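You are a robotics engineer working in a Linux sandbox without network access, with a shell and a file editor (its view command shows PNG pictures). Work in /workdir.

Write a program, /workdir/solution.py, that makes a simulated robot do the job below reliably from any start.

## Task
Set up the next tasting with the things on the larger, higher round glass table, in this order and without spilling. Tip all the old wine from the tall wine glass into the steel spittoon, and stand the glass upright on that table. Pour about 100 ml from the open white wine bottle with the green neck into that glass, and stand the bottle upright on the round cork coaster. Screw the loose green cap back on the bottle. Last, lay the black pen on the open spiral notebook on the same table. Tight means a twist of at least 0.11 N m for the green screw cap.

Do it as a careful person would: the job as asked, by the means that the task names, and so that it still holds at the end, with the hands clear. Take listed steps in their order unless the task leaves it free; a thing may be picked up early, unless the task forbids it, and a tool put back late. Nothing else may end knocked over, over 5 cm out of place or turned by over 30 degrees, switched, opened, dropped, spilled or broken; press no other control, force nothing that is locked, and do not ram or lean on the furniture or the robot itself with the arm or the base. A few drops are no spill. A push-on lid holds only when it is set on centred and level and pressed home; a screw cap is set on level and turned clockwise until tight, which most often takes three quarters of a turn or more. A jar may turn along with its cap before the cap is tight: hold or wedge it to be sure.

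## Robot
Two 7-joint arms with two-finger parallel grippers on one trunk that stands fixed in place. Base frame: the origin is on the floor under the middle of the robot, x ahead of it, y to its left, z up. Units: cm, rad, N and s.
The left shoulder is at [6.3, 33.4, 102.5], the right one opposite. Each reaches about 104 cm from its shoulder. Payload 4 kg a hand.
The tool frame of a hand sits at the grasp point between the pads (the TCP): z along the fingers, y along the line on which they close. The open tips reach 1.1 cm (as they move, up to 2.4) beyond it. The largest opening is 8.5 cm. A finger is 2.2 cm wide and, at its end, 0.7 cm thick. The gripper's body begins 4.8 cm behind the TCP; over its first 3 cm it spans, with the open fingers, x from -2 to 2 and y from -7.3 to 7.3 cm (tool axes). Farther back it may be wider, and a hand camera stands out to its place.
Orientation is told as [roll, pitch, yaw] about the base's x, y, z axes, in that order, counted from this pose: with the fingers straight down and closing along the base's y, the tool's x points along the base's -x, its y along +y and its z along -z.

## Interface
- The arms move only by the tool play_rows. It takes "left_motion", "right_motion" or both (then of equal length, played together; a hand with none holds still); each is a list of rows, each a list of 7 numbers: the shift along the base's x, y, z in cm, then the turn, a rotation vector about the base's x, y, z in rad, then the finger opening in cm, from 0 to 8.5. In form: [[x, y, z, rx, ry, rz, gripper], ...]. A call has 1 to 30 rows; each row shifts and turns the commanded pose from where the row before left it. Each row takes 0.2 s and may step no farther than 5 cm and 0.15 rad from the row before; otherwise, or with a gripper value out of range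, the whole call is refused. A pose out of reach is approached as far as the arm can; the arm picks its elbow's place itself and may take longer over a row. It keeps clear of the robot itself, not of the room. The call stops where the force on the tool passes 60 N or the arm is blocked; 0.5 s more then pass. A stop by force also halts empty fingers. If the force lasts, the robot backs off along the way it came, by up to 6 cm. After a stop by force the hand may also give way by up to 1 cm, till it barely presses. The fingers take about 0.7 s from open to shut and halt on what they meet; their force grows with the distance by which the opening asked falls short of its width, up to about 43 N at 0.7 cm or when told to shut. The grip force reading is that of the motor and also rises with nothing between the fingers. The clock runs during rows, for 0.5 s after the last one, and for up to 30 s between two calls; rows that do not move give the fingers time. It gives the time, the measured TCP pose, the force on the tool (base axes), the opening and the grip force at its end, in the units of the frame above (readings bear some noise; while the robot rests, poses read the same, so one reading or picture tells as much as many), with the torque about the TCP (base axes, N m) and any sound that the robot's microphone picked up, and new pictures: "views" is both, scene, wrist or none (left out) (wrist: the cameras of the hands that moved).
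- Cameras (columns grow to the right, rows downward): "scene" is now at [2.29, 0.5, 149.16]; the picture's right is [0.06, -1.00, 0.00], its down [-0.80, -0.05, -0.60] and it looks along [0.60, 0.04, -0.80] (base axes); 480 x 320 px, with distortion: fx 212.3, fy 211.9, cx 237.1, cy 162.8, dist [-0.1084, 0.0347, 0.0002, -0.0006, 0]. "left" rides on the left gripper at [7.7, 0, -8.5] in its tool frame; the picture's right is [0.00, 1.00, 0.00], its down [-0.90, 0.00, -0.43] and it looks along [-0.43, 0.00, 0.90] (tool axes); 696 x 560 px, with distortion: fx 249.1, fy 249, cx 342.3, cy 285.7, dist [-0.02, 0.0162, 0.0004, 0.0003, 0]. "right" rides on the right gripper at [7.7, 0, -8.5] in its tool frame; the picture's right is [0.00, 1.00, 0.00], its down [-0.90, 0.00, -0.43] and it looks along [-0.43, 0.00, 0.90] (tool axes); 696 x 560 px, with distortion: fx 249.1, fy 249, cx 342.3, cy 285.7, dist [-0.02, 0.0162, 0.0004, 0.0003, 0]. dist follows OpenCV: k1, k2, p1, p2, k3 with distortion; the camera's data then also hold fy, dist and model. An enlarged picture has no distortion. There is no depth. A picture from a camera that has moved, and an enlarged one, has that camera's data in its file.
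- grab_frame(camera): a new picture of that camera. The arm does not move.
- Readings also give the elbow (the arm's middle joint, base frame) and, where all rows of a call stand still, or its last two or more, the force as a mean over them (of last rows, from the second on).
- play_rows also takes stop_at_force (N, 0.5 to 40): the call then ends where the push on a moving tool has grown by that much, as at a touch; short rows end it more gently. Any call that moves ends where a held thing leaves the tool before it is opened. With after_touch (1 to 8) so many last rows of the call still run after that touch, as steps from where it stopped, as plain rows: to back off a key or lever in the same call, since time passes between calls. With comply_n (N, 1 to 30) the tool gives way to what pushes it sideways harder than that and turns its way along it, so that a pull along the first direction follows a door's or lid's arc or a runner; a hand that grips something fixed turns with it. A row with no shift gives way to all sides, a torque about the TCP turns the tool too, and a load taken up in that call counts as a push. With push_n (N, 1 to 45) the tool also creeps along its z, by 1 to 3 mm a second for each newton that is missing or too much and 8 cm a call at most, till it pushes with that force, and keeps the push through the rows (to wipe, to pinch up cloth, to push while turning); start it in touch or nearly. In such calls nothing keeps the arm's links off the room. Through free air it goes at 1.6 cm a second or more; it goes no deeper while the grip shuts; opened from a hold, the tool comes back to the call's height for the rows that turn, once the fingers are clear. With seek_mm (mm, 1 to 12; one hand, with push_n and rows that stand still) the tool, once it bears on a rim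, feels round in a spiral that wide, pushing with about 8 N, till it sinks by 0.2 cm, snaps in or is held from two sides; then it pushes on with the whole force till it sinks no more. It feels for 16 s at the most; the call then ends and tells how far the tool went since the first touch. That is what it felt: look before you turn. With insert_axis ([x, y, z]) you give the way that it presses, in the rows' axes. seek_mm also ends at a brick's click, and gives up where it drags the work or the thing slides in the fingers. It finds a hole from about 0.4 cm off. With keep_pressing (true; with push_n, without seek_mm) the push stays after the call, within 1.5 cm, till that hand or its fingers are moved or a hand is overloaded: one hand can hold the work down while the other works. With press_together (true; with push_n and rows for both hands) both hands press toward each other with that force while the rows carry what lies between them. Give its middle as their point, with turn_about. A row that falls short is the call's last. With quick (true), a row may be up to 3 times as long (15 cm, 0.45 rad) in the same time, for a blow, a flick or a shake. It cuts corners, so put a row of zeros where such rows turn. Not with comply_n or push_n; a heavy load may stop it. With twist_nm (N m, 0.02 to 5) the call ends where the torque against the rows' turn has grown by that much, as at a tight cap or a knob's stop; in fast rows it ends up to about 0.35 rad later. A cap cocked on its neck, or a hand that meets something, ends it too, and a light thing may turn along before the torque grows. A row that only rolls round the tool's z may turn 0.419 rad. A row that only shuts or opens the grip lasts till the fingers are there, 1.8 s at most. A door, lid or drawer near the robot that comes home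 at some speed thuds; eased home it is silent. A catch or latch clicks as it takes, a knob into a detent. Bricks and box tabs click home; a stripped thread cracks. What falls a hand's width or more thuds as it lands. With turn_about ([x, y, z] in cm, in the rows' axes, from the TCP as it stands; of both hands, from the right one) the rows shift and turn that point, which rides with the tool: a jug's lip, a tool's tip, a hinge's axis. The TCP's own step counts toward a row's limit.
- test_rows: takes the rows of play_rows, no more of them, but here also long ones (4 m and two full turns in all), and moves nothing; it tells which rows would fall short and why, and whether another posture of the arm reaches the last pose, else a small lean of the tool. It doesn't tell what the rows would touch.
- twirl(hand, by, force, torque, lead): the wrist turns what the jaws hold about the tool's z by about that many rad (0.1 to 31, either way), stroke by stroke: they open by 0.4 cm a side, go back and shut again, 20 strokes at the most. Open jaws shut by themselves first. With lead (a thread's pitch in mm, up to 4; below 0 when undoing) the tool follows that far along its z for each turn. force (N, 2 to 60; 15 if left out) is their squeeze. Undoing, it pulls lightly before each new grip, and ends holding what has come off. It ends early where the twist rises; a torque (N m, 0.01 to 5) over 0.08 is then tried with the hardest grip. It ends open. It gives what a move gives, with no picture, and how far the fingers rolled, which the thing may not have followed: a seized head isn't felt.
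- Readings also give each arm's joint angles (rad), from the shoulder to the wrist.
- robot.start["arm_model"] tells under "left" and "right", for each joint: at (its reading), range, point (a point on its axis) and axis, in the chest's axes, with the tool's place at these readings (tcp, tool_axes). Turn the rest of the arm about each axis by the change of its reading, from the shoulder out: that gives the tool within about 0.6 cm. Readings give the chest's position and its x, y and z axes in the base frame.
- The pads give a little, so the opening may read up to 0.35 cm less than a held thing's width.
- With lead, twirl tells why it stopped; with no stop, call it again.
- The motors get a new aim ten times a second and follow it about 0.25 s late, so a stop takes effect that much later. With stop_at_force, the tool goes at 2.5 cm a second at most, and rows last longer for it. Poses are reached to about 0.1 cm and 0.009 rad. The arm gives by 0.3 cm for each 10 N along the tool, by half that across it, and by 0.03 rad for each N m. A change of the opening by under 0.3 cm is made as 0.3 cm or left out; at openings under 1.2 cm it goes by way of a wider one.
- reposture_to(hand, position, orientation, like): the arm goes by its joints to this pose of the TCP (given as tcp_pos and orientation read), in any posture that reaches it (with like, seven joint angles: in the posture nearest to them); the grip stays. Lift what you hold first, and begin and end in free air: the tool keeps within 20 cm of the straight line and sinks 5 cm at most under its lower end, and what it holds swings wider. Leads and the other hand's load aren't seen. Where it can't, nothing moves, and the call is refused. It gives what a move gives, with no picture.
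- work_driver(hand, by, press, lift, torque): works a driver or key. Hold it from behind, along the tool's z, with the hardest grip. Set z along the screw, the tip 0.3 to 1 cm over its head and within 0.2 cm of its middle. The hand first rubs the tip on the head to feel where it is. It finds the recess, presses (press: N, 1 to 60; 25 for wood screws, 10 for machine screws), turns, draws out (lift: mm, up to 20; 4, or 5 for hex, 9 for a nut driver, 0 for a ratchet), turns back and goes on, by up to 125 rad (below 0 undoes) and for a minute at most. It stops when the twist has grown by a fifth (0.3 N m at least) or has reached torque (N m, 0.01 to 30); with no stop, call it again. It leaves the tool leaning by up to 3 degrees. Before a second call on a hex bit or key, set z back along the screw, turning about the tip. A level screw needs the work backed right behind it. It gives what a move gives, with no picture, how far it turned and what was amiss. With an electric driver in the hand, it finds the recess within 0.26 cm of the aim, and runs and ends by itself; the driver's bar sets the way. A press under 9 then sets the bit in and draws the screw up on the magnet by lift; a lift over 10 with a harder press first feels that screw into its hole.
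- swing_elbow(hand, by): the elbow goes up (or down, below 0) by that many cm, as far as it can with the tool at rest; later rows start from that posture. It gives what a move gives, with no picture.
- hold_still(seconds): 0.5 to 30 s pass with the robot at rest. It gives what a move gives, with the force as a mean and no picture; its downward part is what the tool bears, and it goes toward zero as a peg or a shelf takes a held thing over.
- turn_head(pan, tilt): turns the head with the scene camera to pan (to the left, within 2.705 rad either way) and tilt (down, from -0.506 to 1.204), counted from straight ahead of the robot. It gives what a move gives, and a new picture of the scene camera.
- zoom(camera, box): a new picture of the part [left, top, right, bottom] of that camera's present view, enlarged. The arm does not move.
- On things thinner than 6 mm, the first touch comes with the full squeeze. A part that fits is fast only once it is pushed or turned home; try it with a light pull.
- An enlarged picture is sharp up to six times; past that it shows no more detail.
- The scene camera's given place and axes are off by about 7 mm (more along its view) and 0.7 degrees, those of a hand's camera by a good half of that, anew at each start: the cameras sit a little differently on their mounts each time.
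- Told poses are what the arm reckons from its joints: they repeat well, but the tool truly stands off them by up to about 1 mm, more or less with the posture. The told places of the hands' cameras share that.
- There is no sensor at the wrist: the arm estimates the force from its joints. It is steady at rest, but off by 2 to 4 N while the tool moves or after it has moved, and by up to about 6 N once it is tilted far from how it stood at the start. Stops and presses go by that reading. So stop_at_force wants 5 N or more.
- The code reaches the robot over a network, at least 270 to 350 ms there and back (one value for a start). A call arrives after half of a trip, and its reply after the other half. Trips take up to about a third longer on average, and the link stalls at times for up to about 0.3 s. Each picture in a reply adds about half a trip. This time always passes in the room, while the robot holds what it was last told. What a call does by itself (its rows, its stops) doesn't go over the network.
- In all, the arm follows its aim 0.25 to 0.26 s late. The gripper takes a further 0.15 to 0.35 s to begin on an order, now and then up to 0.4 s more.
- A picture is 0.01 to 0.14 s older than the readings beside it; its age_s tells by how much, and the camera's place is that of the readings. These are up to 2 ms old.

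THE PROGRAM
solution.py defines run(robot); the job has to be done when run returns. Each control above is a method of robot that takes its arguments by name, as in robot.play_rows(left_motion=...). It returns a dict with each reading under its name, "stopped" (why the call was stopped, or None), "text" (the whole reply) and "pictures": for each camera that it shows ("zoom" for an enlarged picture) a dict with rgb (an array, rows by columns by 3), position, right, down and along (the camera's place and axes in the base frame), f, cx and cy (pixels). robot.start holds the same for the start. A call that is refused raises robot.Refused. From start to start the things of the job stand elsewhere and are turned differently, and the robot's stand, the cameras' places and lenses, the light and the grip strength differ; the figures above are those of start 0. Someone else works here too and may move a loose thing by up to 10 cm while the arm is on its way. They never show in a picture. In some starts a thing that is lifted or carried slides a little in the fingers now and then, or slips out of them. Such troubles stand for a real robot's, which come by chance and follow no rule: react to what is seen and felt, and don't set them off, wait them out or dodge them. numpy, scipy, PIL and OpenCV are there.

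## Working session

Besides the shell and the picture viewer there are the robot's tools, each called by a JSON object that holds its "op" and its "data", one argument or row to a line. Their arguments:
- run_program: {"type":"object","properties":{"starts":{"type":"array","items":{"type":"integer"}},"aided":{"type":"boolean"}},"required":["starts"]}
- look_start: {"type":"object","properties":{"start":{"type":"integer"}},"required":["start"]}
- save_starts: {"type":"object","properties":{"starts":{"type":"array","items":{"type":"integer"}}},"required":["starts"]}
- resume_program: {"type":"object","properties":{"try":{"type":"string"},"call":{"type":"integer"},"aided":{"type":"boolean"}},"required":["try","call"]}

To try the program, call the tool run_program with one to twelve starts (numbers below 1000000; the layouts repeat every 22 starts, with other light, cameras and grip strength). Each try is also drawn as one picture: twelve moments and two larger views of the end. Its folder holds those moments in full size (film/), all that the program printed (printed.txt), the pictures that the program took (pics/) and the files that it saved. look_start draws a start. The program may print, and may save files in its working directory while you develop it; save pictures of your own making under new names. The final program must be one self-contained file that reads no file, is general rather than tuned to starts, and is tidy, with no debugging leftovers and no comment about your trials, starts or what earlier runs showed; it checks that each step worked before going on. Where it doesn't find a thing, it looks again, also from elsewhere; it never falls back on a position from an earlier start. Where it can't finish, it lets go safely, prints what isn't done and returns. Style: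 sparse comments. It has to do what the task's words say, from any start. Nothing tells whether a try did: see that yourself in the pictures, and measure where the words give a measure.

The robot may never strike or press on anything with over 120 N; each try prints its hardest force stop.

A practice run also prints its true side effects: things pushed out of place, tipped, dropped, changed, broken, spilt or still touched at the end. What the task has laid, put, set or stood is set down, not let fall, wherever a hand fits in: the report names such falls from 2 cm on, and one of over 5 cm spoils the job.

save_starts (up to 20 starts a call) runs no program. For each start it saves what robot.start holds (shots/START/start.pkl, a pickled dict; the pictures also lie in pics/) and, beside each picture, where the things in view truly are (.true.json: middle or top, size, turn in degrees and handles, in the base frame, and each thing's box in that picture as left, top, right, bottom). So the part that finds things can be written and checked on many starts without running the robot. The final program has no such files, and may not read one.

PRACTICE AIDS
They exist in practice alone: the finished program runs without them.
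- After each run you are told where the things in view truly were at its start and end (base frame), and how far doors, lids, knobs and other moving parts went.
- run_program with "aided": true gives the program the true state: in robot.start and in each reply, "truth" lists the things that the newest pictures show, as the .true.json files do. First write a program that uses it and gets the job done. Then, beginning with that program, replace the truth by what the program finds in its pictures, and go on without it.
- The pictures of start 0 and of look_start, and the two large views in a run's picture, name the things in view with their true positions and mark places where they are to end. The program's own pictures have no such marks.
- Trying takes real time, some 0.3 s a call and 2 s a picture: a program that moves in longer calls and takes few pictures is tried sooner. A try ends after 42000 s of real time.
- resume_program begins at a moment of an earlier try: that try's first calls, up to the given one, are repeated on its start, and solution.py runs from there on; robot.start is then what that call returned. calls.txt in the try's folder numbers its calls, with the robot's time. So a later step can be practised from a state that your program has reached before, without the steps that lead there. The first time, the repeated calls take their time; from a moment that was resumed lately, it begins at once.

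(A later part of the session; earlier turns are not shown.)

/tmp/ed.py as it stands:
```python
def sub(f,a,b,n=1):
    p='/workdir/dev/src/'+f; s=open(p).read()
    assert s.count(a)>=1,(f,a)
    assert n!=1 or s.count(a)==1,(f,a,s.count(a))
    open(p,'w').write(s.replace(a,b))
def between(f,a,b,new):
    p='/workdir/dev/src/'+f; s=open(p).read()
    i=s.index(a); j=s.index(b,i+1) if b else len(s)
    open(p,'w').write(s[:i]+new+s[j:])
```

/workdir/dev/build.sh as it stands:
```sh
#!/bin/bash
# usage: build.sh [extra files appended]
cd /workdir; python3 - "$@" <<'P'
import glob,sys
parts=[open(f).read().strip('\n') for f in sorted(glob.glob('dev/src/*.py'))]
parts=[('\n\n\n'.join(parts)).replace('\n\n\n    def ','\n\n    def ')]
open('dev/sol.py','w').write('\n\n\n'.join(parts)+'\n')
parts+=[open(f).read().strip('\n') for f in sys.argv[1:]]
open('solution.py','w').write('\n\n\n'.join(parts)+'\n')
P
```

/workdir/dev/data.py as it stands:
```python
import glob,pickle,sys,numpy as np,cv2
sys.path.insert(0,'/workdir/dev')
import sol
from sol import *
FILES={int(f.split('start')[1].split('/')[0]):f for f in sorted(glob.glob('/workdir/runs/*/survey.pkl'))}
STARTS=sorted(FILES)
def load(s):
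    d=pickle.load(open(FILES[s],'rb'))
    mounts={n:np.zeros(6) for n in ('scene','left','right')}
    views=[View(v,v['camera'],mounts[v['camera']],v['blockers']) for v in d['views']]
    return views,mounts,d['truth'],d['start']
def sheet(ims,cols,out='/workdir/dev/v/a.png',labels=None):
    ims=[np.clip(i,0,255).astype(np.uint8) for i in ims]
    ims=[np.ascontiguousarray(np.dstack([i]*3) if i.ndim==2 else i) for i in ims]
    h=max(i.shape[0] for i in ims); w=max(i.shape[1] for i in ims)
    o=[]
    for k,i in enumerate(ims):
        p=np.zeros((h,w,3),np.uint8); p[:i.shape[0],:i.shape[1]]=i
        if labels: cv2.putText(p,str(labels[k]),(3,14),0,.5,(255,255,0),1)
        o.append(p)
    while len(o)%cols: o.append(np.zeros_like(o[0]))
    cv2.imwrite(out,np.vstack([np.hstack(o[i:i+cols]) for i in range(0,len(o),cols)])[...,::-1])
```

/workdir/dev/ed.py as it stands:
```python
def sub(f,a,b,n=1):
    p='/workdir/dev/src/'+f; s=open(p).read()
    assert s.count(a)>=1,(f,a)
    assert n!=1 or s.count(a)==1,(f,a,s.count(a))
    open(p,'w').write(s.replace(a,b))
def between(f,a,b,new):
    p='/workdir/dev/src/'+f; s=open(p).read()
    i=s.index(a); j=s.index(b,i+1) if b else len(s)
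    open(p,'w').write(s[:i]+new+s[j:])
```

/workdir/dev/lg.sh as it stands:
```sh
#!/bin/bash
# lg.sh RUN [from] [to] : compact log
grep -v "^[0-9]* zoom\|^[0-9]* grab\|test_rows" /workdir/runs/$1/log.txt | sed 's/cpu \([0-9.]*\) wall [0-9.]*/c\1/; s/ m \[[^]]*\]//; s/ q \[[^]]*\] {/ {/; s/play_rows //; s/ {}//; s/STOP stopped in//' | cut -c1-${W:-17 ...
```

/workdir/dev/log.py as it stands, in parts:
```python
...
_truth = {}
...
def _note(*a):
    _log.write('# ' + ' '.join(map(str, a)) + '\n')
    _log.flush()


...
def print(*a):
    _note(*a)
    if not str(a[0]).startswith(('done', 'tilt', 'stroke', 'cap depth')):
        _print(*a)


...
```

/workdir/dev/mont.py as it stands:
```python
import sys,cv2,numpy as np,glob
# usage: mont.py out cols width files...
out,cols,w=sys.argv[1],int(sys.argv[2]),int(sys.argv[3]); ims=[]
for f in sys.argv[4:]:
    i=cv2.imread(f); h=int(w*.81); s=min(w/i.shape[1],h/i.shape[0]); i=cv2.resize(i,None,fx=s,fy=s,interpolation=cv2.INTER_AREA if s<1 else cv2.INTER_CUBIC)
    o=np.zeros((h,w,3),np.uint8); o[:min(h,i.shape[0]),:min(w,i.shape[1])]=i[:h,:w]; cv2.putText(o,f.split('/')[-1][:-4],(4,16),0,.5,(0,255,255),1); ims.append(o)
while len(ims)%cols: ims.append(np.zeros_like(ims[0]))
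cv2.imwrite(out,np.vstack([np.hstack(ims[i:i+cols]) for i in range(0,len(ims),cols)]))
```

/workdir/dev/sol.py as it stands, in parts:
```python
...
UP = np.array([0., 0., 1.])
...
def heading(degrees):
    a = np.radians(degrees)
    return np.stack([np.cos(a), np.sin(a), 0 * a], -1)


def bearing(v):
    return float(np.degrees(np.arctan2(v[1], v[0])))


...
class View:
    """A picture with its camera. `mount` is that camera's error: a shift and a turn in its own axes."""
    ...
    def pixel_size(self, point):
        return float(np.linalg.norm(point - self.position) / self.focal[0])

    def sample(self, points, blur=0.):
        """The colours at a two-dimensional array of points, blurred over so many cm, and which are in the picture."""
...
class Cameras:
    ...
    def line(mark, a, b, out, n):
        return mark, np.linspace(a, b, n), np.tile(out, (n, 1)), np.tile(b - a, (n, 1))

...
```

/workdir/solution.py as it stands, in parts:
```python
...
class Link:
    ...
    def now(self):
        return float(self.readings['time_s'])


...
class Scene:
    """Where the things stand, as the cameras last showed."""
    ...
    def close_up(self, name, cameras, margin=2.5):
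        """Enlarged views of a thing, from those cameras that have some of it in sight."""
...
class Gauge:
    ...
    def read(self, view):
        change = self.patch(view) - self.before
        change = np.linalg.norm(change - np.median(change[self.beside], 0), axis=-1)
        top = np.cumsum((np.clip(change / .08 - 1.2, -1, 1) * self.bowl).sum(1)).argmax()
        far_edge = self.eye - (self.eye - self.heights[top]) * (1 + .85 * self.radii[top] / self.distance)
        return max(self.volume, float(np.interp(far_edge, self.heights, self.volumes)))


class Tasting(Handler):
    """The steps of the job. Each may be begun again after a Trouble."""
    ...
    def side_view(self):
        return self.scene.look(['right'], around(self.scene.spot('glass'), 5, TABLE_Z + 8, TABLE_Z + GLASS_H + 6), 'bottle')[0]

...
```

```bash
cd /workdir; df -h /workdir | tail -1; cat >> dev/log.py <<'E'
import pickle as _pickle
_dumps = [0]


def _dump(scene, tag, views, **more):
    _dumps[0] += 1
    plain = [dict(v.__dict__, rgb=v.rgb.astype(np.uint8), blurred={}, mount=v.mount.copy()) for v in views]
    _pickle.dump(dict(views=plain, places=dict(scene.places), **more), open(f'dump_{_dumps[0]:03d}_{tag}.pkl', 'wb'))


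_close_up, _side_view = Scene.close_up, Tasting.side_view


def _close_up2(self, name, *a):
    views = _close_up(self, name, *a)
    if name in ('glass', 'bottle'):
        _dump(self, name, views)
    return views


def _side_view2(self):
    view = _side_view(self)
    _dump(self.scene, 'side', [view], t=self.link.now())
    return view


Scene.close_up, Tasting.side_view = _close_up2, _side_view2
E
cat > dev/upto.py <<'E'
_steps = Tasting.steps
Tasting.steps = lambda self: _steps(self)[:6]
_pour = Tasting.pour


def _pour2(self):
    _pour(self)
    self.side_view()
    self.scene.close_up('glass', ['scene'])
    _note('truth', _truth.get('glass'))


_pour2.__name__ = 'pour'
Tasting.pour = _pour2
E
dev/build.sh dev/log.py dev/upto.py; python3 -c "import ast;ast.parse(open('solution.py').read())"
```

```text
/dev/vda        252G  2.2G   80G   3% /
```

{"op": "run_program", "data": {
  "starts": [75,76,79,86,85,73,67,74],
  "aided": true
}}

```text
start 75: the program ran to its end; ended at 328 s after 172 calls; force stops 0; side effects: none; picture: runs/018_start75/film.png
truly, at the start (base frame, cm): wine glass middle [42.0, -12.0, 77.4], turned -90.0 degrees; steel spittoon middle [50.0, -4.0, 76.4], turned -90.0 degrees; high glass table top [50.0, 5.0, 66.0], turned -90.0 degrees; white wine bottle middle [39.0, 24.5, 81.7], turned 118.0 degrees; coaster middle [31.0, 7.0, 66.3], turned -10.0 degrees; black ballpoint pen middle [62.5, -10.1, 66.6], turned -20.0 degrees; open spiral notebook middle [68.6, 15.2, 66.6], turned 117.0 degrees
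truly, at the end (base frame, cm): wine glass middle [51.7, -16.5, 77.4], turned -108.0 degrees; steel spittoon middle [50.0, -4.0, 76.4], turned -90.0 degrees; high glass table top [50.0, 5.0, 66.0], turned -90.0 degrees; white wine bottle middle [31.1, 7.1, 82.3], turned 63.0 degrees; coaster middle [31.0, 7.0, 66.3], turned -10.0 degrees; black ballpoint pen middle [62.5, -10.1, 66.6], turned -20.0 degrees; open spiral notebook middle [68.6, 15.2, 66.6], turned 117.0 degrees; stained paper napkin middle [47.3, 33.7, 57.3], its own corners [[39.7, 31.5, 58.0], [49.6, 26.1, 57.3], [54.9, 36.1, 57.6], [45.0, 41.3, 57.2]], 100% lying open; blue printed paper napkin middle [36.9, 42.2, 57.4], its own corners [[29.1, 40.7, 57.5], [38.8, 34.6, 57.2], [44.7, 43.7, 57.7], [35.1, 49.9, 57.8]], 100% lying open; high glass table middle [50.0, 5.0, 33.0], turned -90.0 degrees; blue screw cap middle [38.6, 52.3, 58.0], turned -90.0 degrees; open spiral notebook cover middle [75.8, 1.1, 66.2], turned to -0.0 degrees (shut 180.0, open 0.0); mineral water bottle middle [44.1, 57.2, 71.6], turned -92.0 degrees
truly, parts that move: open spiral notebook cover turns from 180 (shut) to 0 (open) degrees: -0 at the start, -0 to -0 on the way, -0 at the end
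trouble pour 209.4 the left arm did not get there: it fell short
settled 108.0
The tasting is set up, with about 108 ml in the glass.

start 76: the program ran to its end; ended at 209 s after 125 calls; force stops 0; side effects: none; picture: runs/018_start76/film.png
truly, at the start (base frame, cm): wine glass middle [38.2, -14.1, 77.4], turned 90.0 degrees; steel spittoon middle [48.9, -10.7, 76.4], turned -90.0 degrees; high glass table top [50.0, 0.0, 66.0], turned -90.0 degrees; white wine bottle middle [33.0, 11.5, 81.7], turned -131.0 degrees; coaster middle [30.8, -2.3, 66.3], turned -164.0 degrees; black ballpoint pen middle [68.4, -14.7, 66.6], turned -5.0 degrees; open spiral notebook middle [68.4, 10.6, 66.6], turned 56.0 degrees
truly, at the end (base frame, cm): wine glass middle [35.6, -12.2, 77.4], turned 84.0 degrees; steel spittoon middle [48.9, -10.7, 76.4], turned -90.0 degrees; high glass table top [50.0, 0.0, 66.0], turned -90.0 degrees; white wine bottle middle [30.8, -2.5, 82.3], turned -163.0 degrees; coaster middle [30.8, -2.3, 66.3], turned -164.0 degrees; black ballpoint pen middle [68.4, -14.7, 66.6], turned -5.0 degrees; open spiral notebook middle [68.4, 10.6, 66.6], turned 56.0 degrees; open spiral notebook cover middle [59.5, -2.4, 66.2], turned to -0.0 degrees (shut 180.0, open 0.0); stained paper napkin middle [47.3, 28.7, 57.3], its own corners [[39.7, 26.5, 58.0], [49.6, 21.1, 57.3], [54.9, 31.1, 57.6], [45.0, 36.3, 57.2]], 100% lying open; blue printed paper napkin middle [36.9, 37.2, 57.4], its own corners [[29.1, 35.7, 57.5], [38.8, 29.6, 57.2], [44.7, 38.7, 57.7], [35.1, 44.9, 57.8]], 100% lying open; high glass table middle [50.0, 0.0, 33.0], turned -90.0 degrees
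truly, parts that move: open spiral notebook cover turns from 180 (shut) to 0 (open) degrees: -0 at the start, -0 to -0 on the way, -0 at the end
settled 93.8
The tasting is set up, with about 94 ml in the glass.

start 79: the program ran to its end; ended at 210 s after 127 calls; force stops 0; side effects: none; picture: runs/018_start79/film.png
truly, at the start (base frame, cm): wine glass middle [37.0, -7.2, 77.4], turned -2.0 degrees; steel spittoon middle [48.2, -6.4, 76.4], turned -87.0 degrees; high glass table top [50.0, 5.0, 66.0], turned -90.0 degrees; white wine bottle middle [40.4, 21.7, 81.7], turned -20.0 degrees; coaster middle [35.7, 5.2, 66.3], turned 90.0 degrees; black ballpoint pen middle [61.7, -12.4, 66.6], turned 61.0 degrees; open spiral notebook middle [63.6, 23.1, 66.6], turned 89.0 degrees
truly, at the end (base frame, cm): wine glass middle [33.5, -9.0, 77.4], turned 15.0 degrees; steel spittoon middle [49.8, -13.8, 76.4], turned -87.0 degrees; high glass table top [50.0, 5.0, 66.0], turned -90.0 degrees; white wine bottle middle [36.2, 5.5, 82.3], turned -74.0 degrees; coaster middle [35.7, 5.2, 66.3], turned 90.0 degrees; black ballpoint pen middle [61.7, -12.4, 66.6], turned 61.0 degrees; open spiral notebook middle [63.6, 23.1, 66.6], turned 89.0 degrees; green screw cap middle [49.0, 16.5, 66.9], turned -90.0 degrees; open spiral notebook cover middle [63.4, 7.3, 66.2], turned to -0.0 degrees (shut 180.0, open 0.0); stained paper napkin middle [47.3, 33.7, 57.3], its own corners [[39.7, 31.5, 58.0], [49.6, 26.1, 57.3], [54.9, 36.1, 57.6], [45.0, 41.3, 57.2]], 100% lying open; blue printed paper napkin middle [36.9, 42.2, 57.4], its own corners [[29.1, 40.7, 57.5], [38.8, 34.6, 57.2], [44.7, 43.7, 57.7], [35.1, 49.9, 57.8]], 100%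 lying open; high glass table middle [50.0, 5.0, 33.0], turned -90.0 degrees; blue screw cap middle [38.6, 52.3, 58.0], turned -90.0 degrees
truly, parts that move: open spiral notebook cover turns from 180 (shut) to 0 (open) degrees: -0 at the start, -0 to -0 on the way, -0 at the end
settled 89.2
The tasting is set up, with about 89 ml in the glass.

start 86: the program ran to its end; ended at 208 s after 131 calls; force stops 0; side effects: none; picture: runs/018_start86/film.png
truly, at the start (base frame, cm): wine glass middle [67.4, -14.4, 77.4], turned -93.0 degrees; steel spittoon middle [55.0, -9.0, 76.4], turned -90.0 degrees; high glass table top [55.0, 0.0, 66.0], turned -90.0 degrees; white wine bottle middle [42.9, 18.5, 81.7], turned 91.0 degrees; coaster middle [36.5, -3.3, 66.3], turned -9.0 degrees; black ballpoint pen middle [47.6, 0.0, 66.6], turned 155.0 degrees; open spiral notebook middle [72.8, 10.0, 66.6], turned -99.0 degrees
truly, at the end (base frame, cm): wine glass middle [38.7, -13.6, 77.4], turned -112.0 degrees; steel spittoon middle [55.0, -9.0, 76.4], turned -90.0 degrees; high glass table top [55.0, 0.0, 66.0], turned -90.0 degrees; white wine bottle middle [36.7, -3.3, 82.3], turned 78.0 degrees; coaster middle [36.5, -3.3, 66.3], turned -9.0 degrees; black ballpoint pen middle [47.6, 0.0, 66.6], turned 155.0 degrees; open spiral notebook middle [72.8, 10.0, 66.6], turned -99.0 degrees; green screw cap middle [54.0, 11.5, 66.9], turned -90.0 degrees; stained paper napkin middle [52.3, 28.7, 57.3], its own corners [[44.7, 26.5, 58.0], [54.6, 21.1, 57.3], [59.9, 31.1, 57.6], [50.0, 36.3, 57.2]], 100% lying open; blue printed paper napkin middle [41.9, 37.2, 57.4], its own corners [[34.1, 35.7, 57.5], [43.8, 29.6, 57.2],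 [49.7, 38.7, 57.7], [40.1, 44.9, 57.8]], 100% lying open; high glass table middle [55.0, 0.0, 33.0], turned -90.0 degrees
truly, parts that move: open spiral notebook cover turns from 180 (shut) to 0 (open) degrees: -0 at the start, -0 to -0 on the way, -0 at the end
settled 36.5
settled 106.8
The tasting is set up, with about 107 ml in the glass.

start 85: the program ran to its end; ended at 239 s after 147 calls; force stops 0; side effects: none; picture: runs/018_start85/film.png
truly, at the start (base frame, cm): wine glass middle [47.0, -22.1, 77.4], turned -90.0 degrees; steel spittoon middle [56.1, -15.4, 76.7], turned -91.0 degrees; high glass table top [55.0, -5.0, 66.0], turned -90.0 degrees; white wine bottle middle [37.8, 9.7, 81.7], turned -105.0 degrees; coaster middle [53.2, -7.1, 66.4], turned 82.0 degrees; black ballpoint pen middle [67.1, -16.2, 66.6], turned -136.0 degrees; open spiral notebook middle [69.8, 9.7, 66.6], turned 115.0 degrees
truly, at the end (base frame, cm): wine glass middle [36.2, -8.4, 77.4], turned -71.0 degrees; steel spittoon middle [59.0, -17.2, 76.4], turned -91.0 degrees; white wine bottle middle [53.3, -7.0, 82.3], turned -136.0 degrees; coaster middle [53.3, -7.1, 66.3], turned 82.0 degrees; open spiral notebook middle [69.8, 9.7, 66.6], turned 115.0 degrees; green screw cap middle [54.0, 6.5, 66.9], turned -90.0 degrees; open spiral notebook cover middle [76.4, -4.6, 66.2], turned to 0.0 degrees (shut 180.0, open 0.0); stained paper napkin middle [52.3, 23.7, 57.3], its own corners [[44.7, 21.5, 58.0], [54.6, 16.1, 57.3], [59.9, 26.1, 57.6], [49.9, 31.3, 57.2]], 100% lying open; high glass table middle [55.0, -5.0, 33.0], turned -90.0 degrees; blue printed paper napkin middle [41.9, 32.2, 57.4], its own corners [[34.1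, 30.7, 57.5], [43.8, 24.6, 57.2], [49.7, 33.7, 57.7], [40.1, 39.9, 57.8]], 100% lying open
truly, parts that move: open spiral notebook cover turns from 180 (shut) to 0 (open) degrees: 0 at the start, 0 to 0 on the way, 0 at the end
settled 86.3
settled 109.1
The tasting is set up, with about 109 ml in the glass.

start 73: the program ran to its end; ended at 204 s after 126 calls; force stops 0; side effects: none; picture: runs/018_start73/film.png
truly, at the start (base frame, cm): wine glass middle [43.0, -7.9, 77.4], turned 141.0 degrees; steel spittoon middle [61.4, -3.6, 77.1], turned -90.0 degrees; high glass table top [60.0, 5.0, 66.0], turned -90.0 degrees; white wine bottle middle [45.9, 17.3, 81.7], turned -122.0 degrees; coaster middle [41.0, 5.0, 66.3], turned -90.0 degrees; black ballpoint pen middle [57.7, -9.1, 66.6], turned -8.0 degrees; open spiral notebook middle [75.7, 9.5, 66.6], turned 116.0 degrees
truly, at the end (base frame, cm): wine glass middle [46.8, -11.8, 77.4], turned 149.0 degrees; steel spittoon middle [61.2, -3.6, 77.0], turned -90.0 degrees; high glass table top [60.0, 5.0, 66.0], turned -90.0 degrees; white wine bottle middle [41.2, 5.0, 82.3], turned -112.0 degrees; coaster middle [41.0, 5.0, 66.3], turned -90.0 degrees; black ballpoint pen middle [57.0, -9.4, 66.6], turned -2.0 degrees; open spiral notebook middle [75.7, 9.5, 66.6], turned 116.0 degrees; green screw cap middle [59.0, 16.5, 66.9], turned -90.0 degrees; open spiral notebook cover middle [82.7, -4.7, 66.2], turned to 0.0 degrees (shut 180.0, open 0.0); stained paper napkin middle [57.3, 33.7, 57.3], its own corners [[49.7, 31.5, 58.0], [59.6, 26.1, 57.3], [64.9, 36.1, 57.6], [54.9, 41.3, 57.2]], 100% lying open; blue printed paper napkin middle [46.9, 42.2, 57.4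], its own corners [[39.1, 40.7, 57.5], [48.8, 34.6, 57.2], [54.7, 43.7, 57.7], [45.1, 49.9, 57.8]], 100% lying open; high glass table middle [60.0, 5.0, 33.0], turned -90.0 degrees
truly, parts that move: open spiral notebook cover turns from 180 (shut) to 0 (open) degrees: 0 at the start, 0 to 0 on the way, 0 at the end
settled 93.4
The tasting is set up, with about 93 ml in the glass.

start 67: the program ran to its end; ended at 201 s after 134 calls; force stops 0; side effects: none; picture: runs/018_start67/film.png
truly, at the start (base frame, cm): wine glass middle [51.7, -17.1, 77.4], turned -87.0 degrees; steel spittoon middle [59.9, -9.0, 77.1], turned -90.0 degrees; high glass table top [60.0, 0.0, 66.0], turned -90.0 degrees; white wine bottle middle [41.0, 13.0, 81.7], turned 97.0 degrees; coaster middle [55.5, 1.8, 66.3], turned 159.0 degrees; open spiral notebook middle [79.4, 8.5, 66.7], turned -126.0 degrees
truly, at the end (base frame, cm): wine glass middle [39.4, -5.9, 77.4], turned -61.0 degrees; steel spittoon middle [60.1, -8.9, 77.0], turned -89.0 degrees; high glass table top [60.0, 0.0, 66.0], turned -90.0 degrees; white wine bottle middle [55.2, 2.1, 82.3], turned 117.0 degrees; coaster middle [55.5, 1.8, 66.3], turned 159.0 degrees; open spiral notebook middle [79.4, 8.5, 66.7], turned -126.0 degrees; green screw cap middle [59.0, 11.5, 66.9], turned -90.0 degrees; stained paper napkin middle [57.3, 28.7, 57.3], its own corners [[49.7, 26.5, 58.0], [59.6, 21.1, 57.3], [64.9, 31.1, 57.6], [55.0, 36.3, 57.2]], 100% lying open; blue printed paper napkin middle [46.9, 37.2, 57.4], its own corners [[39.1, 35.7, 57.5], [48.8, 29.6, 57.2], [54.7, 38.7, 57.7], [45.1, 44.9, 57.8]], 100% lying open; high glass table middle [60.0, 0.0, 33.0],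 turned -90.0 degrees; open spiral notebook cover middle [88.6, 21.2, 65.8], turned to -3.0 degrees (shut 180.0, open 0.0); blue screw cap middle [48.6, 47.3, 58.0], turned -90.0 degrees; mineral water bottle middle [54.1, 52.2, 71.6], turned -92.0 degrees
truly, parts that move: open spiral notebook cover turns from 180 (shut) to 0 (open) degrees: -3 at the start, -3 to -3 on the way, -3 at the end
settled 78.7
settled 99.0
The tasting is set up, with about 99 ml in the glass.

start 74: the program ran to its end; ended at 212 s after 135 calls; force stops 0; side effects: none; picture: runs/018_start74/film.png
truly, at the start (base frame, cm): wine glass middle [36.6, -12.6, 77.4], turned -60.0 degrees; steel spittoon middle [50.0, -9.0, 76.4], turned -90.0 degrees; high glass table top [50.0, 0.0, 66.0], turned -90.0 degrees; white wine bottle middle [40.1, 14.0, 81.7], turned 108.0 degrees; coaster middle [39.3, 1.7, 66.3], turned 159.0 degrees; black ballpoint pen middle [57.5, -19.5, 66.6], turned -119.0 degrees; open spiral notebook middle [68.3, 7.9, 66.6], turned -153.0 degrees
truly, at the end (base frame, cm): wine glass middle [31.1, -10.1, 77.4], turned -49.0 degrees; steel spittoon middle [50.0, -9.0, 76.4], turned -90.0 degrees; white wine bottle middle [39.4, 1.8, 82.3], turned 55.0 degrees; coaster middle [39.3, 1.7, 66.3], turned 159.0 degrees; black ballpoint pen middle [57.5, -19.5, 66.6], turned -119.0 degrees; open spiral notebook middle [68.3, 7.9, 66.6], turned -153.0 degrees; green screw cap middle [49.0, 11.5, 66.9], turned -90.0 degrees; stained paper napkin middle [47.3, 28.7, 57.3], its own corners [[39.7, 26.5, 58.0], [49.6, 21.1, 57.3], [54.9, 31.1, 57.6], [45.0, 36.3, 57.2]], 100% lying open; blue printed paper napkin middle [36.9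, 37.2, 57.4], its own corners [[29.1, 35.7, 57.5], [38.8, 29.6, 57.2], [44.7, 38.7, 57.7], [35.1, 44.9, 57.8]], 100% lying open; high glass table middle [50.0, 0.0, 33.0], turned -90.0 degrees; open spiral notebook cover middle [82.3, 15.0, 65.8], turned to -3.0 degrees (shut 180.0, open 0.0); blue screw cap middle [38.6, 47.3, 58.0], turned -90.0 degrees; mineral water bottle middle [44.1, 52.2, 71.6], turned -92.0 degrees
truly, parts that move: open spiral notebook cover turns from 180 (shut) to 0 (open) degrees: -3 at the start, -3 to -3 on the way, -3 at the end
settled 79.0
settled 101.7
The tasting is set up, with about 102 ml in the glass.
```

```bash
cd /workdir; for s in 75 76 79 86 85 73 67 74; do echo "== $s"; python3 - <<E
import re
w=0;last=0;lw=0
for l in open('runs/018_start$s/log.txt'):
    m=re.match(r'\d+ \w+ cpu ([\d.]+) wall ([\d.]+) t ([\d.]+)',l)
    if m: w+=float(m[1])+float(m[2])
    if l.startswith('# done'):
        t=float(l.split()[-1]); print(l.split()[2],f'{t-last:.0f}s/{(w-lw)/60:.1f}min',end='; '); last=t; lw=w
print()
E
done; grep -h "# truth" runs/018_start75/log.txt | cut -c1-600
```

```text
== 75
survey 20s/0.5min; clear_coaster 0s/0.0min; empty_glass 82s/15.2min; stand_glass 16s/11.3min; pour 160s/166.7min; stand_bottle 48s/13.6min; 
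== 76
survey 20s/0.5min; clear_coaster 0s/0.0min; empty_glass 80s/14.4min; stand_glass 17s/12.6min; pour 72s/108.2min; stand_bottle 18s/22.1min; 
== 79
survey 19s/0.5min; clear_coaster 0s/0.0min; empty_glass 81s/15.2min; stand_glass 18s/13.2min; pour 74s/114.8min; stand_bottle 16s/18.8min; 
== 86
survey 19s/0.5min; clear_coaster 0s/0.0min; empty_glass 74s/13.5min; stand_glass 18s/12.6min; pour 78s/122.7min; stand_bottle 16s/17.6min; 
== 85
survey 20s/0.5min; clear_coaster 31s/1.0min; empty_glass 73s/14.7min; stand_glass 14s/10.9min; pour 82s/142.3min; stand_bottle 18s/7.5min; 
== 73
survey 19s/0.4min; clear_coaster 0s/0.0min; empty_glass 79s/14.8min; stand_glass 17s/12.0min; pour 70s/115.1min; stand_bottle 17s/19.6min; 
== 67
survey 19s/0.5min; clear_coaster 0s/0.0min; empty_glass 77s/13.7min; stand_glass 13s/10.0min; pour 75s/122.9min; stand_bottle 15s/17.4min; 
== 74
survey 19s/0.5min; clear_coaster 0s/0.0min; empty_glass 80s/14.6min; stand_glass 18s/12.8min; pour 80s/137.7min; stand_bottle 13s/6.3min; 
# truth {'name': 'wine glass', 'centre': [51.7, -16.5, 77.4], 'size': [8.6, 8.4, 22.9], 'yaw': -108.0, 'tilt': 0, 'foot_top_z': [66.0, 88.9]}
```

```bash
cd /workdir; for s in 75 76 79 86 85 73 67 74; do echo "== $s"; grep "^# tilt\|^# settled" runs/018_start$s/log.txt | awk '{if($2=="tilt"){ if($7>0.05||1) printf "%s:%s ",$3,$7} else printf "[%s] ",$3}' | sed 's/[0-9.]*:0.0 //g'; echo; grep "^# in_hand\|^# trouble\|^# held" runs/018_start$s/log.txt | cut -c1-130; done
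```

```text
== 75
85.0:10.9 85.7:33.9 85.7:33.9 86.4:41.5 87.1:22.9 87.8:41.5 87.8:56.4 87.8:67.9 87.8:77.6 87.8:85.2 88.5:102.9 [108.0] 
# held err [-0.08, -0.02]
# in_hand glass True [[0.0, 0.0, 0.0], [0.0, 0.0, 0.0]]
# held err [8.7, -0.09]
# in_hand bottle True [[-0.124, 0.011, 0.006], [0.0, 0.003, 0.0]]
# trouble pour 209.4 the left arm did not get there: it fell short
# held err [0.21, -0.06]
# in_hand bottle True [[0.0, 0.0, 0.0], [0.0, 0.0, 0.0]]
# held err [8.85, -0.05]
# in_hand bottle True [[0.269, -0.08, -0.017], [-0.001, -0.01, -0.001]]
== 76
87.6:38.6 87.6:36.7 88.3:59.5 88.3:76.2 [93.8] 
# held err [0.08, 0.01]
# in_hand glass True [[0.065, -0.058, -1.756], [-0.001, 0.002, -0.0]]
# held err [4.38, 7.57]
# in_hand bottle True [[0.031, 0.005, 0.091], [-0.005, 0.002, -0.0]]
== 79
85.0:14.1 85.0:17.3 85.7:21.0 86.4:44.7 86.4:62.1 86.4:66.8 87.1:91.7 [89.2] 
# held err [0.01, 0.0]
# in_hand glass True [[0.0, 0.0, 0.0], [0.0, 0.0, 0.0]]
# held err [7.31, 4.69]
# in_hand bottle True [[0.161, -0.552, 0.008], [-0.005, -0.013, -0.008]]
== 86
83.7:0.3 85.0:0.2 86.3:38.4 [36.5] 86.3:48.5 86.3:64.2 86.3:69.0 87.0:73.9 87.7:83.9 [106.8] 
# held err [-0.04, -0.09]
# in_hand glass True [[0.0, 0.0, 0.0], [0.0, 0.0, 0.0]]
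# held err [4.29, 7.7]
# in_hand bottle True [[-0.041, 0.117, 0.037], [0.003, 0.005, 0.004]]
== 85
82.4:3.1 83.1:9.2 83.8:29.6 83.8:28.0 84.5:33.1 85.2:42.5 85.9:78.8 [86.3] 85.9:104.0 [109.1] 
# held err [-0.08, -0.09]
# in_hand glass True [[0.0, 0.0, 0.0], [0.0, 0.0, 0.0]]
# held err [7.19, 5.07]
# in_hand bottle True [[0.074, -0.184, 0.018], [0.002, -0.003, -0.0]]
== 73
85.0:14.9 85.0:26.0 85.0:46.1 85.0:52.5 85.7:52.5 86.4:66.1 86.4:90.9 [93.4] 
# held err [0.19, 0.02]
# in_hand glass True [[0.0, 0.0, 0.0], [0.0, 0.0, 0.0]]
# held err [2.7, 8.46]
# in_hand bottle True [[0.008, -0.069, -0.066], [0.002, 0.003, 0.002]]
== 67
85.0:0.2 86.3:11.3 86.3:14.0 87.0:26.2 87.0:46.4 87.0:48.5 87.7:73.8 [78.7] 87.7:93.9 [99.0] 
# held err [0.03, -0.01]
# in_hand glass True [[0.0, 0.0, 0.0], [0.0, 0.0, 0.0]]
# held err [7.16, 5.22]
# in_hand bottle True [[-0.063, -0.005, -0.069], [-0.003, -0.007, -0.004]]
== 74
86.3:9.2 87.0:21.0 87.0:35.0 87.0:59.7 87.0:46.8 87.7:64.4 87.7:79.0 [79.0] 87.7:91.6 [101.7] 
# held err [0.03, -0.02]
# in_hand glass True [[0.0, 0.0, 0.0], [0.0, 0.0, 0.0]]
# held err [6.05, 6.35]
# in_hand bottle True [[0.108, -0.016, 0.021], [-0.002, -0.001, -0.002]]
```

```bash
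cd /workdir; python3 - <<'E'
import re
lt=0
for l in open('runs/018_start76/log.txt'):
    m=re.match(r'(\d+) (\w+) cpu ([\d.]+) wall ([\d.]+) t ([\d.]+)(.*)',l)
    if m:
        t=float(m[5]); r=re.search(r'(left|right) rows (\d+) p (\S+)',m[6])
        print(m[1],m[2][:5],'c',m[3],'w',m[4],'t',t,(f'x{float(m[4])/(t-lt):.0f} ' if t>lt else '')+(f'{r[1][0]}{r[2]} {r[3]}' if r else ''),'STOP' if 'STOP' in l else '',end=' | ' if m[2] in('zoom','grab_frame','test_rows') else '\n'); lt=t
    elif l.startswith(('# done','# begin')): print(l.strip()[:60])
E
```

```text
1 zoom c 0.4 w 1.2 t 0.0   | 2 zoom c 0.0 w 1.9 t 0.0   | 3 zoom c 0.0 w 1.4 t 0.0   | 4 play_ c 0.0 w 8.3 t 8.5 x1 l30 [40.59,19.67,112.04] 
5 play_ c 0.0 w 2.7 t 10.5 x1 l6 [41.26,20.91,110.96] 
6 play_ c 0.0 w 7.6 t 17.7 x1 r30 [40.13,-20.52,112.07] 
7 play_ c 0.0 w 2.5 t 19.7 x1 r6 [41.31,-21.12,110.97] 
8 zoom c 0.0 w 1.0 t 19.7   | 9 zoom c 0.0 w 1.7 t 19.7   | 10 zoom c 0.0 w 1.4 t 19.7   | # done survey 19.7
# done clear_coaster 19.7
11 zoom c 8.6 w 5.5 t 19.7   | 12 zoom c 0.0 w 1.6 t 19.7   | 13 zoom c 0.0 w 1.3 t 19.7   | 14 play_ c 0.2 w 3.3 t 30.3 x0 l10 [49.81,32.92,109.27] 
15 repos c 0.0 w 5.6 t 35.8 x1 l0 [67.86,57.78,121.58] 
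16 repos c 0.0 w 5.7 t 41.2 x1 l0 [47.14,31.2,106.5] 
17 play_ c 0.0 w 3.4 t 44.0 x1 r10 [49.82,-32.82,109.24] 
18 repos c 0.0 w 6.0 t 49.4 x1 r0 [67.88,-57.76,121.58] 
19 repos c 0.0 w 6.4 t 54.8 x1 r0 [47.11,-31.18,106.5] 
20 test_ c 0.1 w 0.8 t 54.8   | 21 play_ c 0.0 w 4.2 t 58.7 x1 r13 [36.9,-22.91,72.19] 
# begin right the glass 4
22 zoom c 0.0 w 1.3 t 58.7   | 23 zoom c 0.0 w 1.0 t 58.7   | 24 play_ c 0.0 w 3.5 t 62.6 x1 r10 [38.3,-14.06,72.26] 
25 play_ c 0.0 w 3.7 t 64.4 x2 r1 [38.31,-14.09,72.26] 
26 play_ c 0.0 w 4.5 t 66.4 x2 r6 [37.51,-14.38,75.77] 
27 zoom c 0.0 w 1.4 t 66.4   | 28 zoom c 0.0 w 1.9 t 66.4   | 29 grab_ c 0.0 w 1.8 t 66.4   | 30 test_ c 1.2 w 2.1 t 66.4   | 31 play_ c 0.0 w 10.4 t 75.8 x1 r26 [61.5,-23.04,87.34] 
# begin right the spittoon 33
32 zoom c 0.0 w 1.2 t 75.8   | 33 zoom c 0.0 w 1.8 t 75.8   | 34 zoom c 0.0 w 2.4 t 75.8   | 35 play_ c 0.1 w 8.6 t 81.9 x1 r18 [61.38,-22.97,87.36] 
36 play_ c 0.0 w 286.0 t 88.8 x41 r30 [58.34,-20.01,100.36] 
37 play_ c 0.0 w 73.4 t 90.2 x52 r3 [57.54,-19.17,101.71] 
38 hold_ c 0.0 w 136.8 t 93.5 x41  
39 play_ c 0.0 w 265.8 t 99.7 x43 r26 [61.32,-23.01,87.43] 
# done empty_glass 99.7
40 zoom c 0.0 w 20.5 t 99.7   | 41 zoom c 0.0 w 24.0 t 99.7   | 42 zoom c 0.0 w 23.8 t 99.7   | 43 grab_ c 0.2 w 30.2 t 99.7   | 44 zoom c 0.0 w 21.3 t 99.7   | 45 test_ c 1.2 w 70.1 t 99.7   | 46 play_ c 0.0 w 220.3 t 109.2 x23 r22 [35.67,-12.09,77.51] 
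# begin right a place for the glass 98
47 play_ c 0.0 w 144.9 t 112.9 x39 r20 [35.68,-12.09,74.08] STOP
48 play_ c 0.0 w 62.4 t 114.5 x39 r1 [35.67,-12.09,74.08] 
49 play_ c 0.0 w 78.6 t 116.5 x39 r6 [33.66,-20.97,74.08] 
50 zoom c 0.0 w 14.0 t 116.5   | 51 zoom c 0.0 w 22.8 t 116.5   | 52 zoom c 0.0 w 24.1 t 116.5   | # done stand_glass 116.5
53 zoom c 0.0 w 24.8 t 116.5   | 54 zoom c 0.0 w 22.8 t 116.5   | 55 grab_ c 0.0 w 24.5 t 116.5   | 56 test_ c 0.2 w 29.0 t 116.5   | 57 play_ c 0.0 w 134.9 t 123.5 x19 l12 [31.64,20.34,77.92] 
# begin left the bottle 17
58 zoom c 0.0 w 17.1 t 123.5   | 59 zoom c 0.0 w 22.1 t 123.5   | 60 play_ c 0.0 w 132.2 t 127.5 x33 l10 [33.11,11.45,77.94] 
61 play_ c 0.0 w 77.2 t 129.5 x39 l1 [33.13,11.47,77.98] 
62 play_ c 0.0 w 81.7 t 131.5 x41 l6 [33.11,12.4,81.43] 
63 zoom c 0.0 w 16.6 t 131.5   | 64 grab_ c 0.0 w 21.4 t 131.5   | 65 grab_ c 0.0 w 22.1 t 131.5   | 66 test_ c 0.6 w 45.0 t 131.5   | 67 play_ c 0.0 w 158.0 t 138.0 x24 r16 [47.36,-22.26,80.95] 
# begin right a view of the glass 11
68 test_ c 0.1 w 23.3 t 138.0   | 69 play_ c 0.0 w 278.8 t 145.4 x38 l8 [43.85,1.85,82.41] 
# begin left the glass 77
70 play_ c 0.0 w 107.2 t 148.2 x38 l10 [43.8,1.9,82.43] 
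71 zoom c 0.0 w 20.1 t 148.2   | 72 zoom c 0.0 w 28.2 t 148.2   | 73 zoom c 0.0 w 24.1 t 148.2   | 74 zoom c 0.0 w 22.6 t 148.2   | 75 play_ c 0.2 w 191.5 t 155.1 x28 l18 [44.89,3.88,86.49] 
76 zoom c 0.0 w 17.5 t 155.1   | 77 play_ c 0.0 w 56.7 t 156.9 x31 l1 [45.0,3.99,86.75] 
78 zoom c 0.0 w 16.8 t 156.9   | 79 play_ c 0.0 w 46.3 t 158.5 x29 l1 [45.03,4.01,87.11] 
80 zoom c 0.0 w 25.4 t 158.5   | 81 play_ c 0.0 w 45.3 t 160.2 x27 l1 [45.04,4.1,87.49] 
82 zoom c 0.0 w 15.4 t 160.2   | 83 play_ c 0.0 w 87.3 t 161.9 x51 l1 [45.12,4.2,87.81] 
84 zoom c 0.0 w 55.5 t 161.9   | 85 play_ c 0.0 w 103.9 t 163.7 x58 l1 [45.14,4.18,88.19] 
86 zoom c 0.0 w 14.7 t 163.7   | 87 play_ c 0.0 w 59.6 t 165.2 x40 l1 [45.19,4.27,88.58] 
88 zoom c 0.0 w 52.5 t 165.2   | 89 play_ c 0.0 w 150.9 t 166.8 x94 l1 [45.17,4.31,88.9] 
90 zoom c 0.0 w 45.3 t 166.8   | 91 play_ c 0.0 w 168.2 t 168.4 x105 l1 [45.22,4.37,89.29] 
92 zoom c 0.0 w 49.1 t 168.4   | 93 play_ c 0.0 w 157.2 t 170.0 x98 l1 [45.16,4.33,89.64] 
94 zoom c 0.0 w 46.3 t 170.0   | 95 play_ c 0.0 w 161.2 t 171.5 x107 l1 [45.2,4.41,90.04] 
96 zoom c 0.0 w 60.7 t 171.5   | 97 play_ c 0.0 w 154.8 t 173.1 x97 l1 [45.16,4.39,90.4] 
98 zoom c 0.0 w 51.1 t 173.1   | 99 play_ c 0.0 w 243.2 t 174.7 x152 l1 [45.22,4.44,90.69] 
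100 zoom c 0.0 w 88.8 t 174.7   | 101 play_ c 0.0 w 272.2 t 176.2 x181 l1 [45.19,4.39,90.74] 
102 zoom c 0.0 w 75.7 t 176.2   | 103 play_ c 0.0 w 251.9 t 177.8 x157 l1 [45.23,4.35,90.94] 
104 zoom c 0.0 w 75.7 t 177.8   | 105 play_ c 0.0 w 264.9 t 179.3 x177 l1 [45.23,4.37,90.91] 
106 zoom c 0.0 w 104.0 t 179.3   | 107 play_ c 0.0 w 667.1 t 182.3 x222 l8 [45.16,4.35,89.24] 
108 hold_ c 0.0 w 386.0 t 184.2 x203  
109 zoom c 0.0 w 76.9 t 184.2   | 110 play_ c 0.0 w 743.0 t 188.9 x158 l17 [43.82,1.9,82.43] 
111 zoom c 0.0 w 37.4 t 188.9   | 112 zoom c 0.0 w 35.3 t 188.9   | # done pour 188.9
113 zoom c 0.0 w 34.1 t 188.9   | 114 grab_ c 0.0 w 41.9 t 188.9   | 115 grab_ c 0.0 w 37.5 t 188.9   | 116 test_ c 0.7 w 82.8 t 188.9   | 117 play_ c 0.0 w 421.0 t 198.8 x43 l11 [31.0,-2.39,81.99] 
# begin left a place for the bottle 3
118 zoom c 0.0 w 24.1 t 198.8   | 119 zoom c 0.0 w 42.0 t 198.8   | 120 play_ c 0.0 w 285.4 t 203.5 x61 l20 [30.85,-2.4,78.63] STOP
121 play_ c 0.0 w 109.9 t 205.2 x65 l1 [30.86,-2.39,78.65] 
122 play_ c 0.0 w 149.6 t 207.2 x75 l6 [35.13,5.62,78.65] 
123 zoom c 0.0 w 24.6 t 207.2   | 124 zoom c 0.0 w 35.2 t 207.2   | 125 zoom c 0.0 w 34.9 t 207.2   | # done stand_bottle 207.2
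```

```bash
cd /workdir; W=230 dev/lg.sh 018_start75 | awk '/done stand_glass/{p=1} p' | cut -c1-175 | grep -v "^# tilt\|^# held" | head -60
```

```text
# done stand_glass 118.3
# watch lost set() err {'glass': [0.01, -0.1], 'spittoon': [-0.1, -0.12], 'bottle': [0.05, -0.06], 'coaster': [0.08, -0.05], 'pen': [0.06, 0.03], 'cap': [0.03, -0.06]}
57 c0.0 t 127.7 left rows 20 p [35.11,32.49,77.9] o [-2.65,1.57,-0.62] f [-1.2,-0.8,-2.8] g 8.53
# begin left the bottle 0
# inspect bottle moved [-0.02, -0.03, 0.0] support [0.68, 92.0] err [0.03, -0.09]
60 c0.0 t 131.5 left rows 9 p [38.99,24.4,77.98] o [-2.54,1.57,-0.51] f [-3.1,-0.8,-3.6] g 8.53
61 c0.0 t 133.8 left rows 1 p [39.01,24.43,77.98] o [-2.22,1.57,-0.2] f [-2.9,-1.0,-3.7] g 7.16
62 c0.0 t 135.8 left rows 6 p [38.71,25.26,81.48] o [-2.16,1.57,-0.13] f [-3.3,-1.3,-11.4] g 7.16
# watch lost set() err {'glass': [0.01, -0.1], 'spittoon': [-0.1, -0.12], 'coaster': [0.08, -0.05], 'pen': [0.06, 0.03], 'cap': [10.43, -35.86]}
67 c0.0 t 142.4 right rows 16 p [48.89,-31.98,81.05] o [1.57,0.0,-0.7] f [-0.7,-1.5,0.6] g 4.48
# begin right a view of the glass 11
69 c0.0 t 168.0 left rows 30 p [68.21,-12.57,86.86] o [-0.18,1.57,1.44] f [-2.4,-2.8,-11.8] g 7.16 {'stop_at_force': 6}
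70 c0.0 t 173.0 left rows 5 p [68.08,-16.45,82.52] o [0.61,1.57,2.19] f [-2.1,-0.1,-12.9] g 7.16 {'stop_at_force': 6}
# begin left the glass 58
71 c0.0 t 175.9 left rows 10 p [68.07,-16.5,82.54] o [-1.58,0.97,0.0] f [-1.1,0.1,-11.6] g 7.16
# inspect glass moved [-0.02, 0.01, 0.0] support [0.73, 213.0] err [-0.01, -0.1]
# in_hand bottle True [[-0.124, 0.011, 0.006], [0.0, 0.003, 0.0]]
76 c0.2 t 184.0 left rows 18 p [70.37,-16.42,86.53] o [-1.57,0.32,0.0] f [-0.9,-1.3,-11.7] g 7.16
78 c0.0 t 185.8 left rows 1 p [70.43,-16.48,86.92] o [-1.57,0.29,-0.0] f [-1.0,-0.4,-13.9] g 7.16
80 c0.0 t 188.3 left rows 1 p [70.52,-16.42,87.13] o [-1.57,0.27,-0.0] f [-2.2,-1.1,-12.1] g 7.16
82 c0.0 t 190.0 left rows 1 p [70.58,-16.45,87.34] o [-1.57,0.25,0.0] f [-1.9,-1.4,-10.8] g 7.16
84 c0.0 t 192.5 left rows 1 p [70.72,-16.5,87.88] o [-1.57,0.23,-0.0] f [-2.3,-1.7,-11.8] g 7.16
86 c0.0 t 194.2 left rows 1 p [70.61,-16.41,87.62] o [-1.57,0.22,0.0] f [-2.1,-1.5,-10.0] g 7.16
88 c0.0 t 196.0 left rows 1 p [70.58,-16.52,87.82] o [-1.57,0.2,0.0] f [-1.7,-0.2,-9.2] g 7.16
89 hold_still c0.0 t 197.6  {'seconds': 0.7}
91 c0.0 t 199.2 left rows 1 p [70.69,-16.45,88.3] o [-1.57,0.17,-0.0] f [-1.4,-1.4,-11.1] g 7.16
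93 c0.0 t 201.0 left rows 1 p [70.68,-16.4,88.4] o [-1.57,0.15,-0.0] f [-1.7,-2.2,-12.7] g 7.16
94 hold_still c0.0 t 202.6  {'seconds': 0.7}
95 c0.0 t 207.7 left rows 17 p [68.25,-16.58,83.54] o [-1.61,1.55,-0.04] f [-2.1,0.5,-11.3] g 7.13
96 hold_still c0.0 t 209.4  {'seconds': 0.7}
# trouble pour 209.4 the left arm did not get there: it fell short
# in_hand bottle True [[0.0, 0.0, 0.0], [0.0, 0.0, 0.0]]
# watch lost set() err {'glass': [-0.01, -0.1], 'spittoon': [-0.1, -0.12], 'coaster': [0.08, -0.05], 'pen': [0.06, 0.03], 'cap': [0.03, -0.06]}
104 c0.0 t 215.1 right rows 1 p [48.88,-31.99,81.0] o [1.57,0.0,-0.7] f [-0.7,-1.1,0.4] g 4.48
# begin right a view of the glass 11
106 c0.0 t 217.0 left rows 1 p [67.97,-16.67,82.42] o [2.43,1.57,-2.27] f [-0.4,-1.6,-10.8] g 7.13 {'stop_at_force': 6}
# begin left the glass 58
107 c0.0 t 219.9 left rows 10 p [68.0,-16.58,82.45] o [-1.58,0.98,0.0] f [-1.2,-1.5,-12.7] g 7.13
# inspect glass moved [-0.01, 0.0, 0.0] support [0.71, 213.0] err [-0.02, -0.09]
# in_hand bottle True [[0.269, -0.08, -0.017], [-0.001, -0.01, -0.001]]
112 c0.2 t 228.1 left rows 17 p [69.99,-16.55,86.39] o [-1.58,0.32,0.0] f [-1.8,-1.9,-10.8] g 7.13
114 c0.0 t 230.6 left rows 1 p [70.1,-16.55,86.82] o [-1.57,0.3,0.0] f [-1.3,-1.3,-12.0] g 7.13
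116 c0.0 t 232.3 left rows 1 p [70.23,-16.61,87.18] o [-1.57,0.28,0.0] f [-1.2,-2.4,-11.4] g 7.13
118 c0.0 t 234.8 left rows 1 p [70.21,-16.51,87.3] o [-1.57,0.26,0.0] f [-2.2,-3.1,-10.7] g 7.13
120 c0.0 t 236.5 left rows 1 p [70.35,-16.53,87.77] o [-1.57,0.24,0.0] f [-3.9,-1.2,-10.8] g 7.13
122 c0.0 t 239.3 left rows 1 p [70.32,-16.51,88.07] o [-1.57,0.21,0.0] f [-0.6,0.0,-10.4] g 7.13
124 c0.0 t 241.9 left rows 1 p [70.45,-16.54,88.36] o [-1.57,0.2,0.0] f [-3.0,0.6,-10.4] g 7.13
126 c0.0 t 243.7 left rows 1 p [70.53,-16.58,88.93] o [-1.58,0.17,0.0] f [-2.3,-0.2,-11.1] g 7.13
128 c0.0 t 246.1 left rows 1 p [70.49,-16.58,89.28] o [-1.57,0.15,0.0] f [-1.0,-1.1,-11.4] g 7.13
130 c0.0 t 247.8 left rows 1 p [70.57,-16.52,89.83] o [-1.58,0.12,0.0] f [-3.1,-1.5,-12.9] g 7.13
132 c0.0 t 250.3 left rows 1 p [70.61,-16.49,90.3] o [-1.57,0.1,0.0] f [-3.3,-1.2,-10.5] g 7.13
134 c0.0 t 252.8 left rows 1 p [70.58,-16.62,90.38] o [-1.57,0.08,0.0] f [-2.4,-1.2,-10.4] g 7.13
136 c0.0 t 255.4 left rows 1 p [70.58,-16.47,90.24] o [-1.57,0.08,0.0] f [-1.9,-1.9,-10.4] g 7.13
138 c0.0 t 257.3 left rows 1 p [70.58,-16.52,90.41] o [-1.58,0.08,0.0] f [-2.8,-0.9,-11.0] g 7.13
140 c0.0 t 259.1 left rows 1 p [70.56,-16.53,90.66] o [-1.58,0.06,0.0] f [-2.5,-2.0,-10.0] g 7.13
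142 c0.0 t 260.9 left rows 1 p [70.57,-16.54,90.82] o [-1.57,0.05,0.0] f [-2.2,-1.4,-11.5] g 7.13
144 c0.0 t 262.5 left rows 1 p [70.58,-16.54,90.84] o [-1.57,0.05,0.0] f [-2.1,-1.4,-11.3] g 7.13
146 c0.0 t 264.1 left rows 1 p [70.58,-16.54,90.85] o [-1.57,0.05,0.0] f [-2.0,-1.4,-11.1] g 7.13
148 c0.0 t 265.8 left rows 1 p [70.58,-16.54,90.85] o [-1.57,0.05,0.0] f [-2.0,-1.4,-11.0] g 7.13
150 c0.0 t 267.7 left rows 1 p [70.58,-16.54,90.86] o [-1.57,0.05,0.0] f [-2.0,-1.4,-10.9] g 7.13
```

```bash
cd /workdir/dev; cat > dmp.py <<'E'
from data import *
import glob,pickle
def ld(f):
    d=pickle.load(open(f,'rb')); V=[]
    for p in d['views']:
        v=View.__new__(View); v.__dict__.update(p); v.rgb=v.rgb.astype(np.float32); V.append(v)
    d['views']=V; return d
def dumps(run,tag): return sorted(glob.glob(f'/workdir/runs/{run}/dump_*_{tag}.pkl'))
def rect(v,foot,z0=8,z1=17,w=5.5,k=.03):
    h,a=np.arange(z1,z0,-k),np.arange(-w,w,k)
    P=foot+h[:,None,None]*UP+a[:,None]*heading(bearing(foot-v.position)-90)
    return v.sample(P)[0].astype(np.uint8),h
R18=[f'018_start{s}' for s in (75,76,79,86,85,73,67,74)]
E
cat > g7.py <<'E'
from dmp import *
for i,r in enumerate(R18):
    d=ld(dumps(r,'side')[-1]); v=d['views'][0]; foot=d['places']['glass'][:3,3]
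    im,h=rect(v,foot); im=im.copy()
    for z in (11,12,13,14):
        y=int(np.argmin(abs(h-z))); cv2.line(im,(0,y),(25,y),(255,0,0),1); cv2.putText(im,str(z),(26,y+4),0,.4,(255,0,0))
    cv2.imwrite(f'v/s{r[-2:]}.png',im[...,::-1]); print(r,(v.position-foot).round(1),round(v.pixel_size(foot+12*UP),3))
E
python3 g7.py; python3 mont.py v/a.png 4 480 v/s{75,76,79,86,85,73,67,74}.png
```

```text
018_start75 [-13.6 -16.7  14.7] 0.046
018_start76 [  7.6 -20.8  15.2] 0.045
018_start79 [ -0.4 -21.4  14.8] 0.045
018_start86 [  7.9 -19.3  15.3] 0.048
018_start85 [  0.2 -21.9  14.9] 0.045
018_start73 [  7.7 -20.1  15.1] 0.052
018_start67 [  0.6 -21.1  15.3] 0.047
018_start74 [  3.8 -21.5  15.1] 0.045
```

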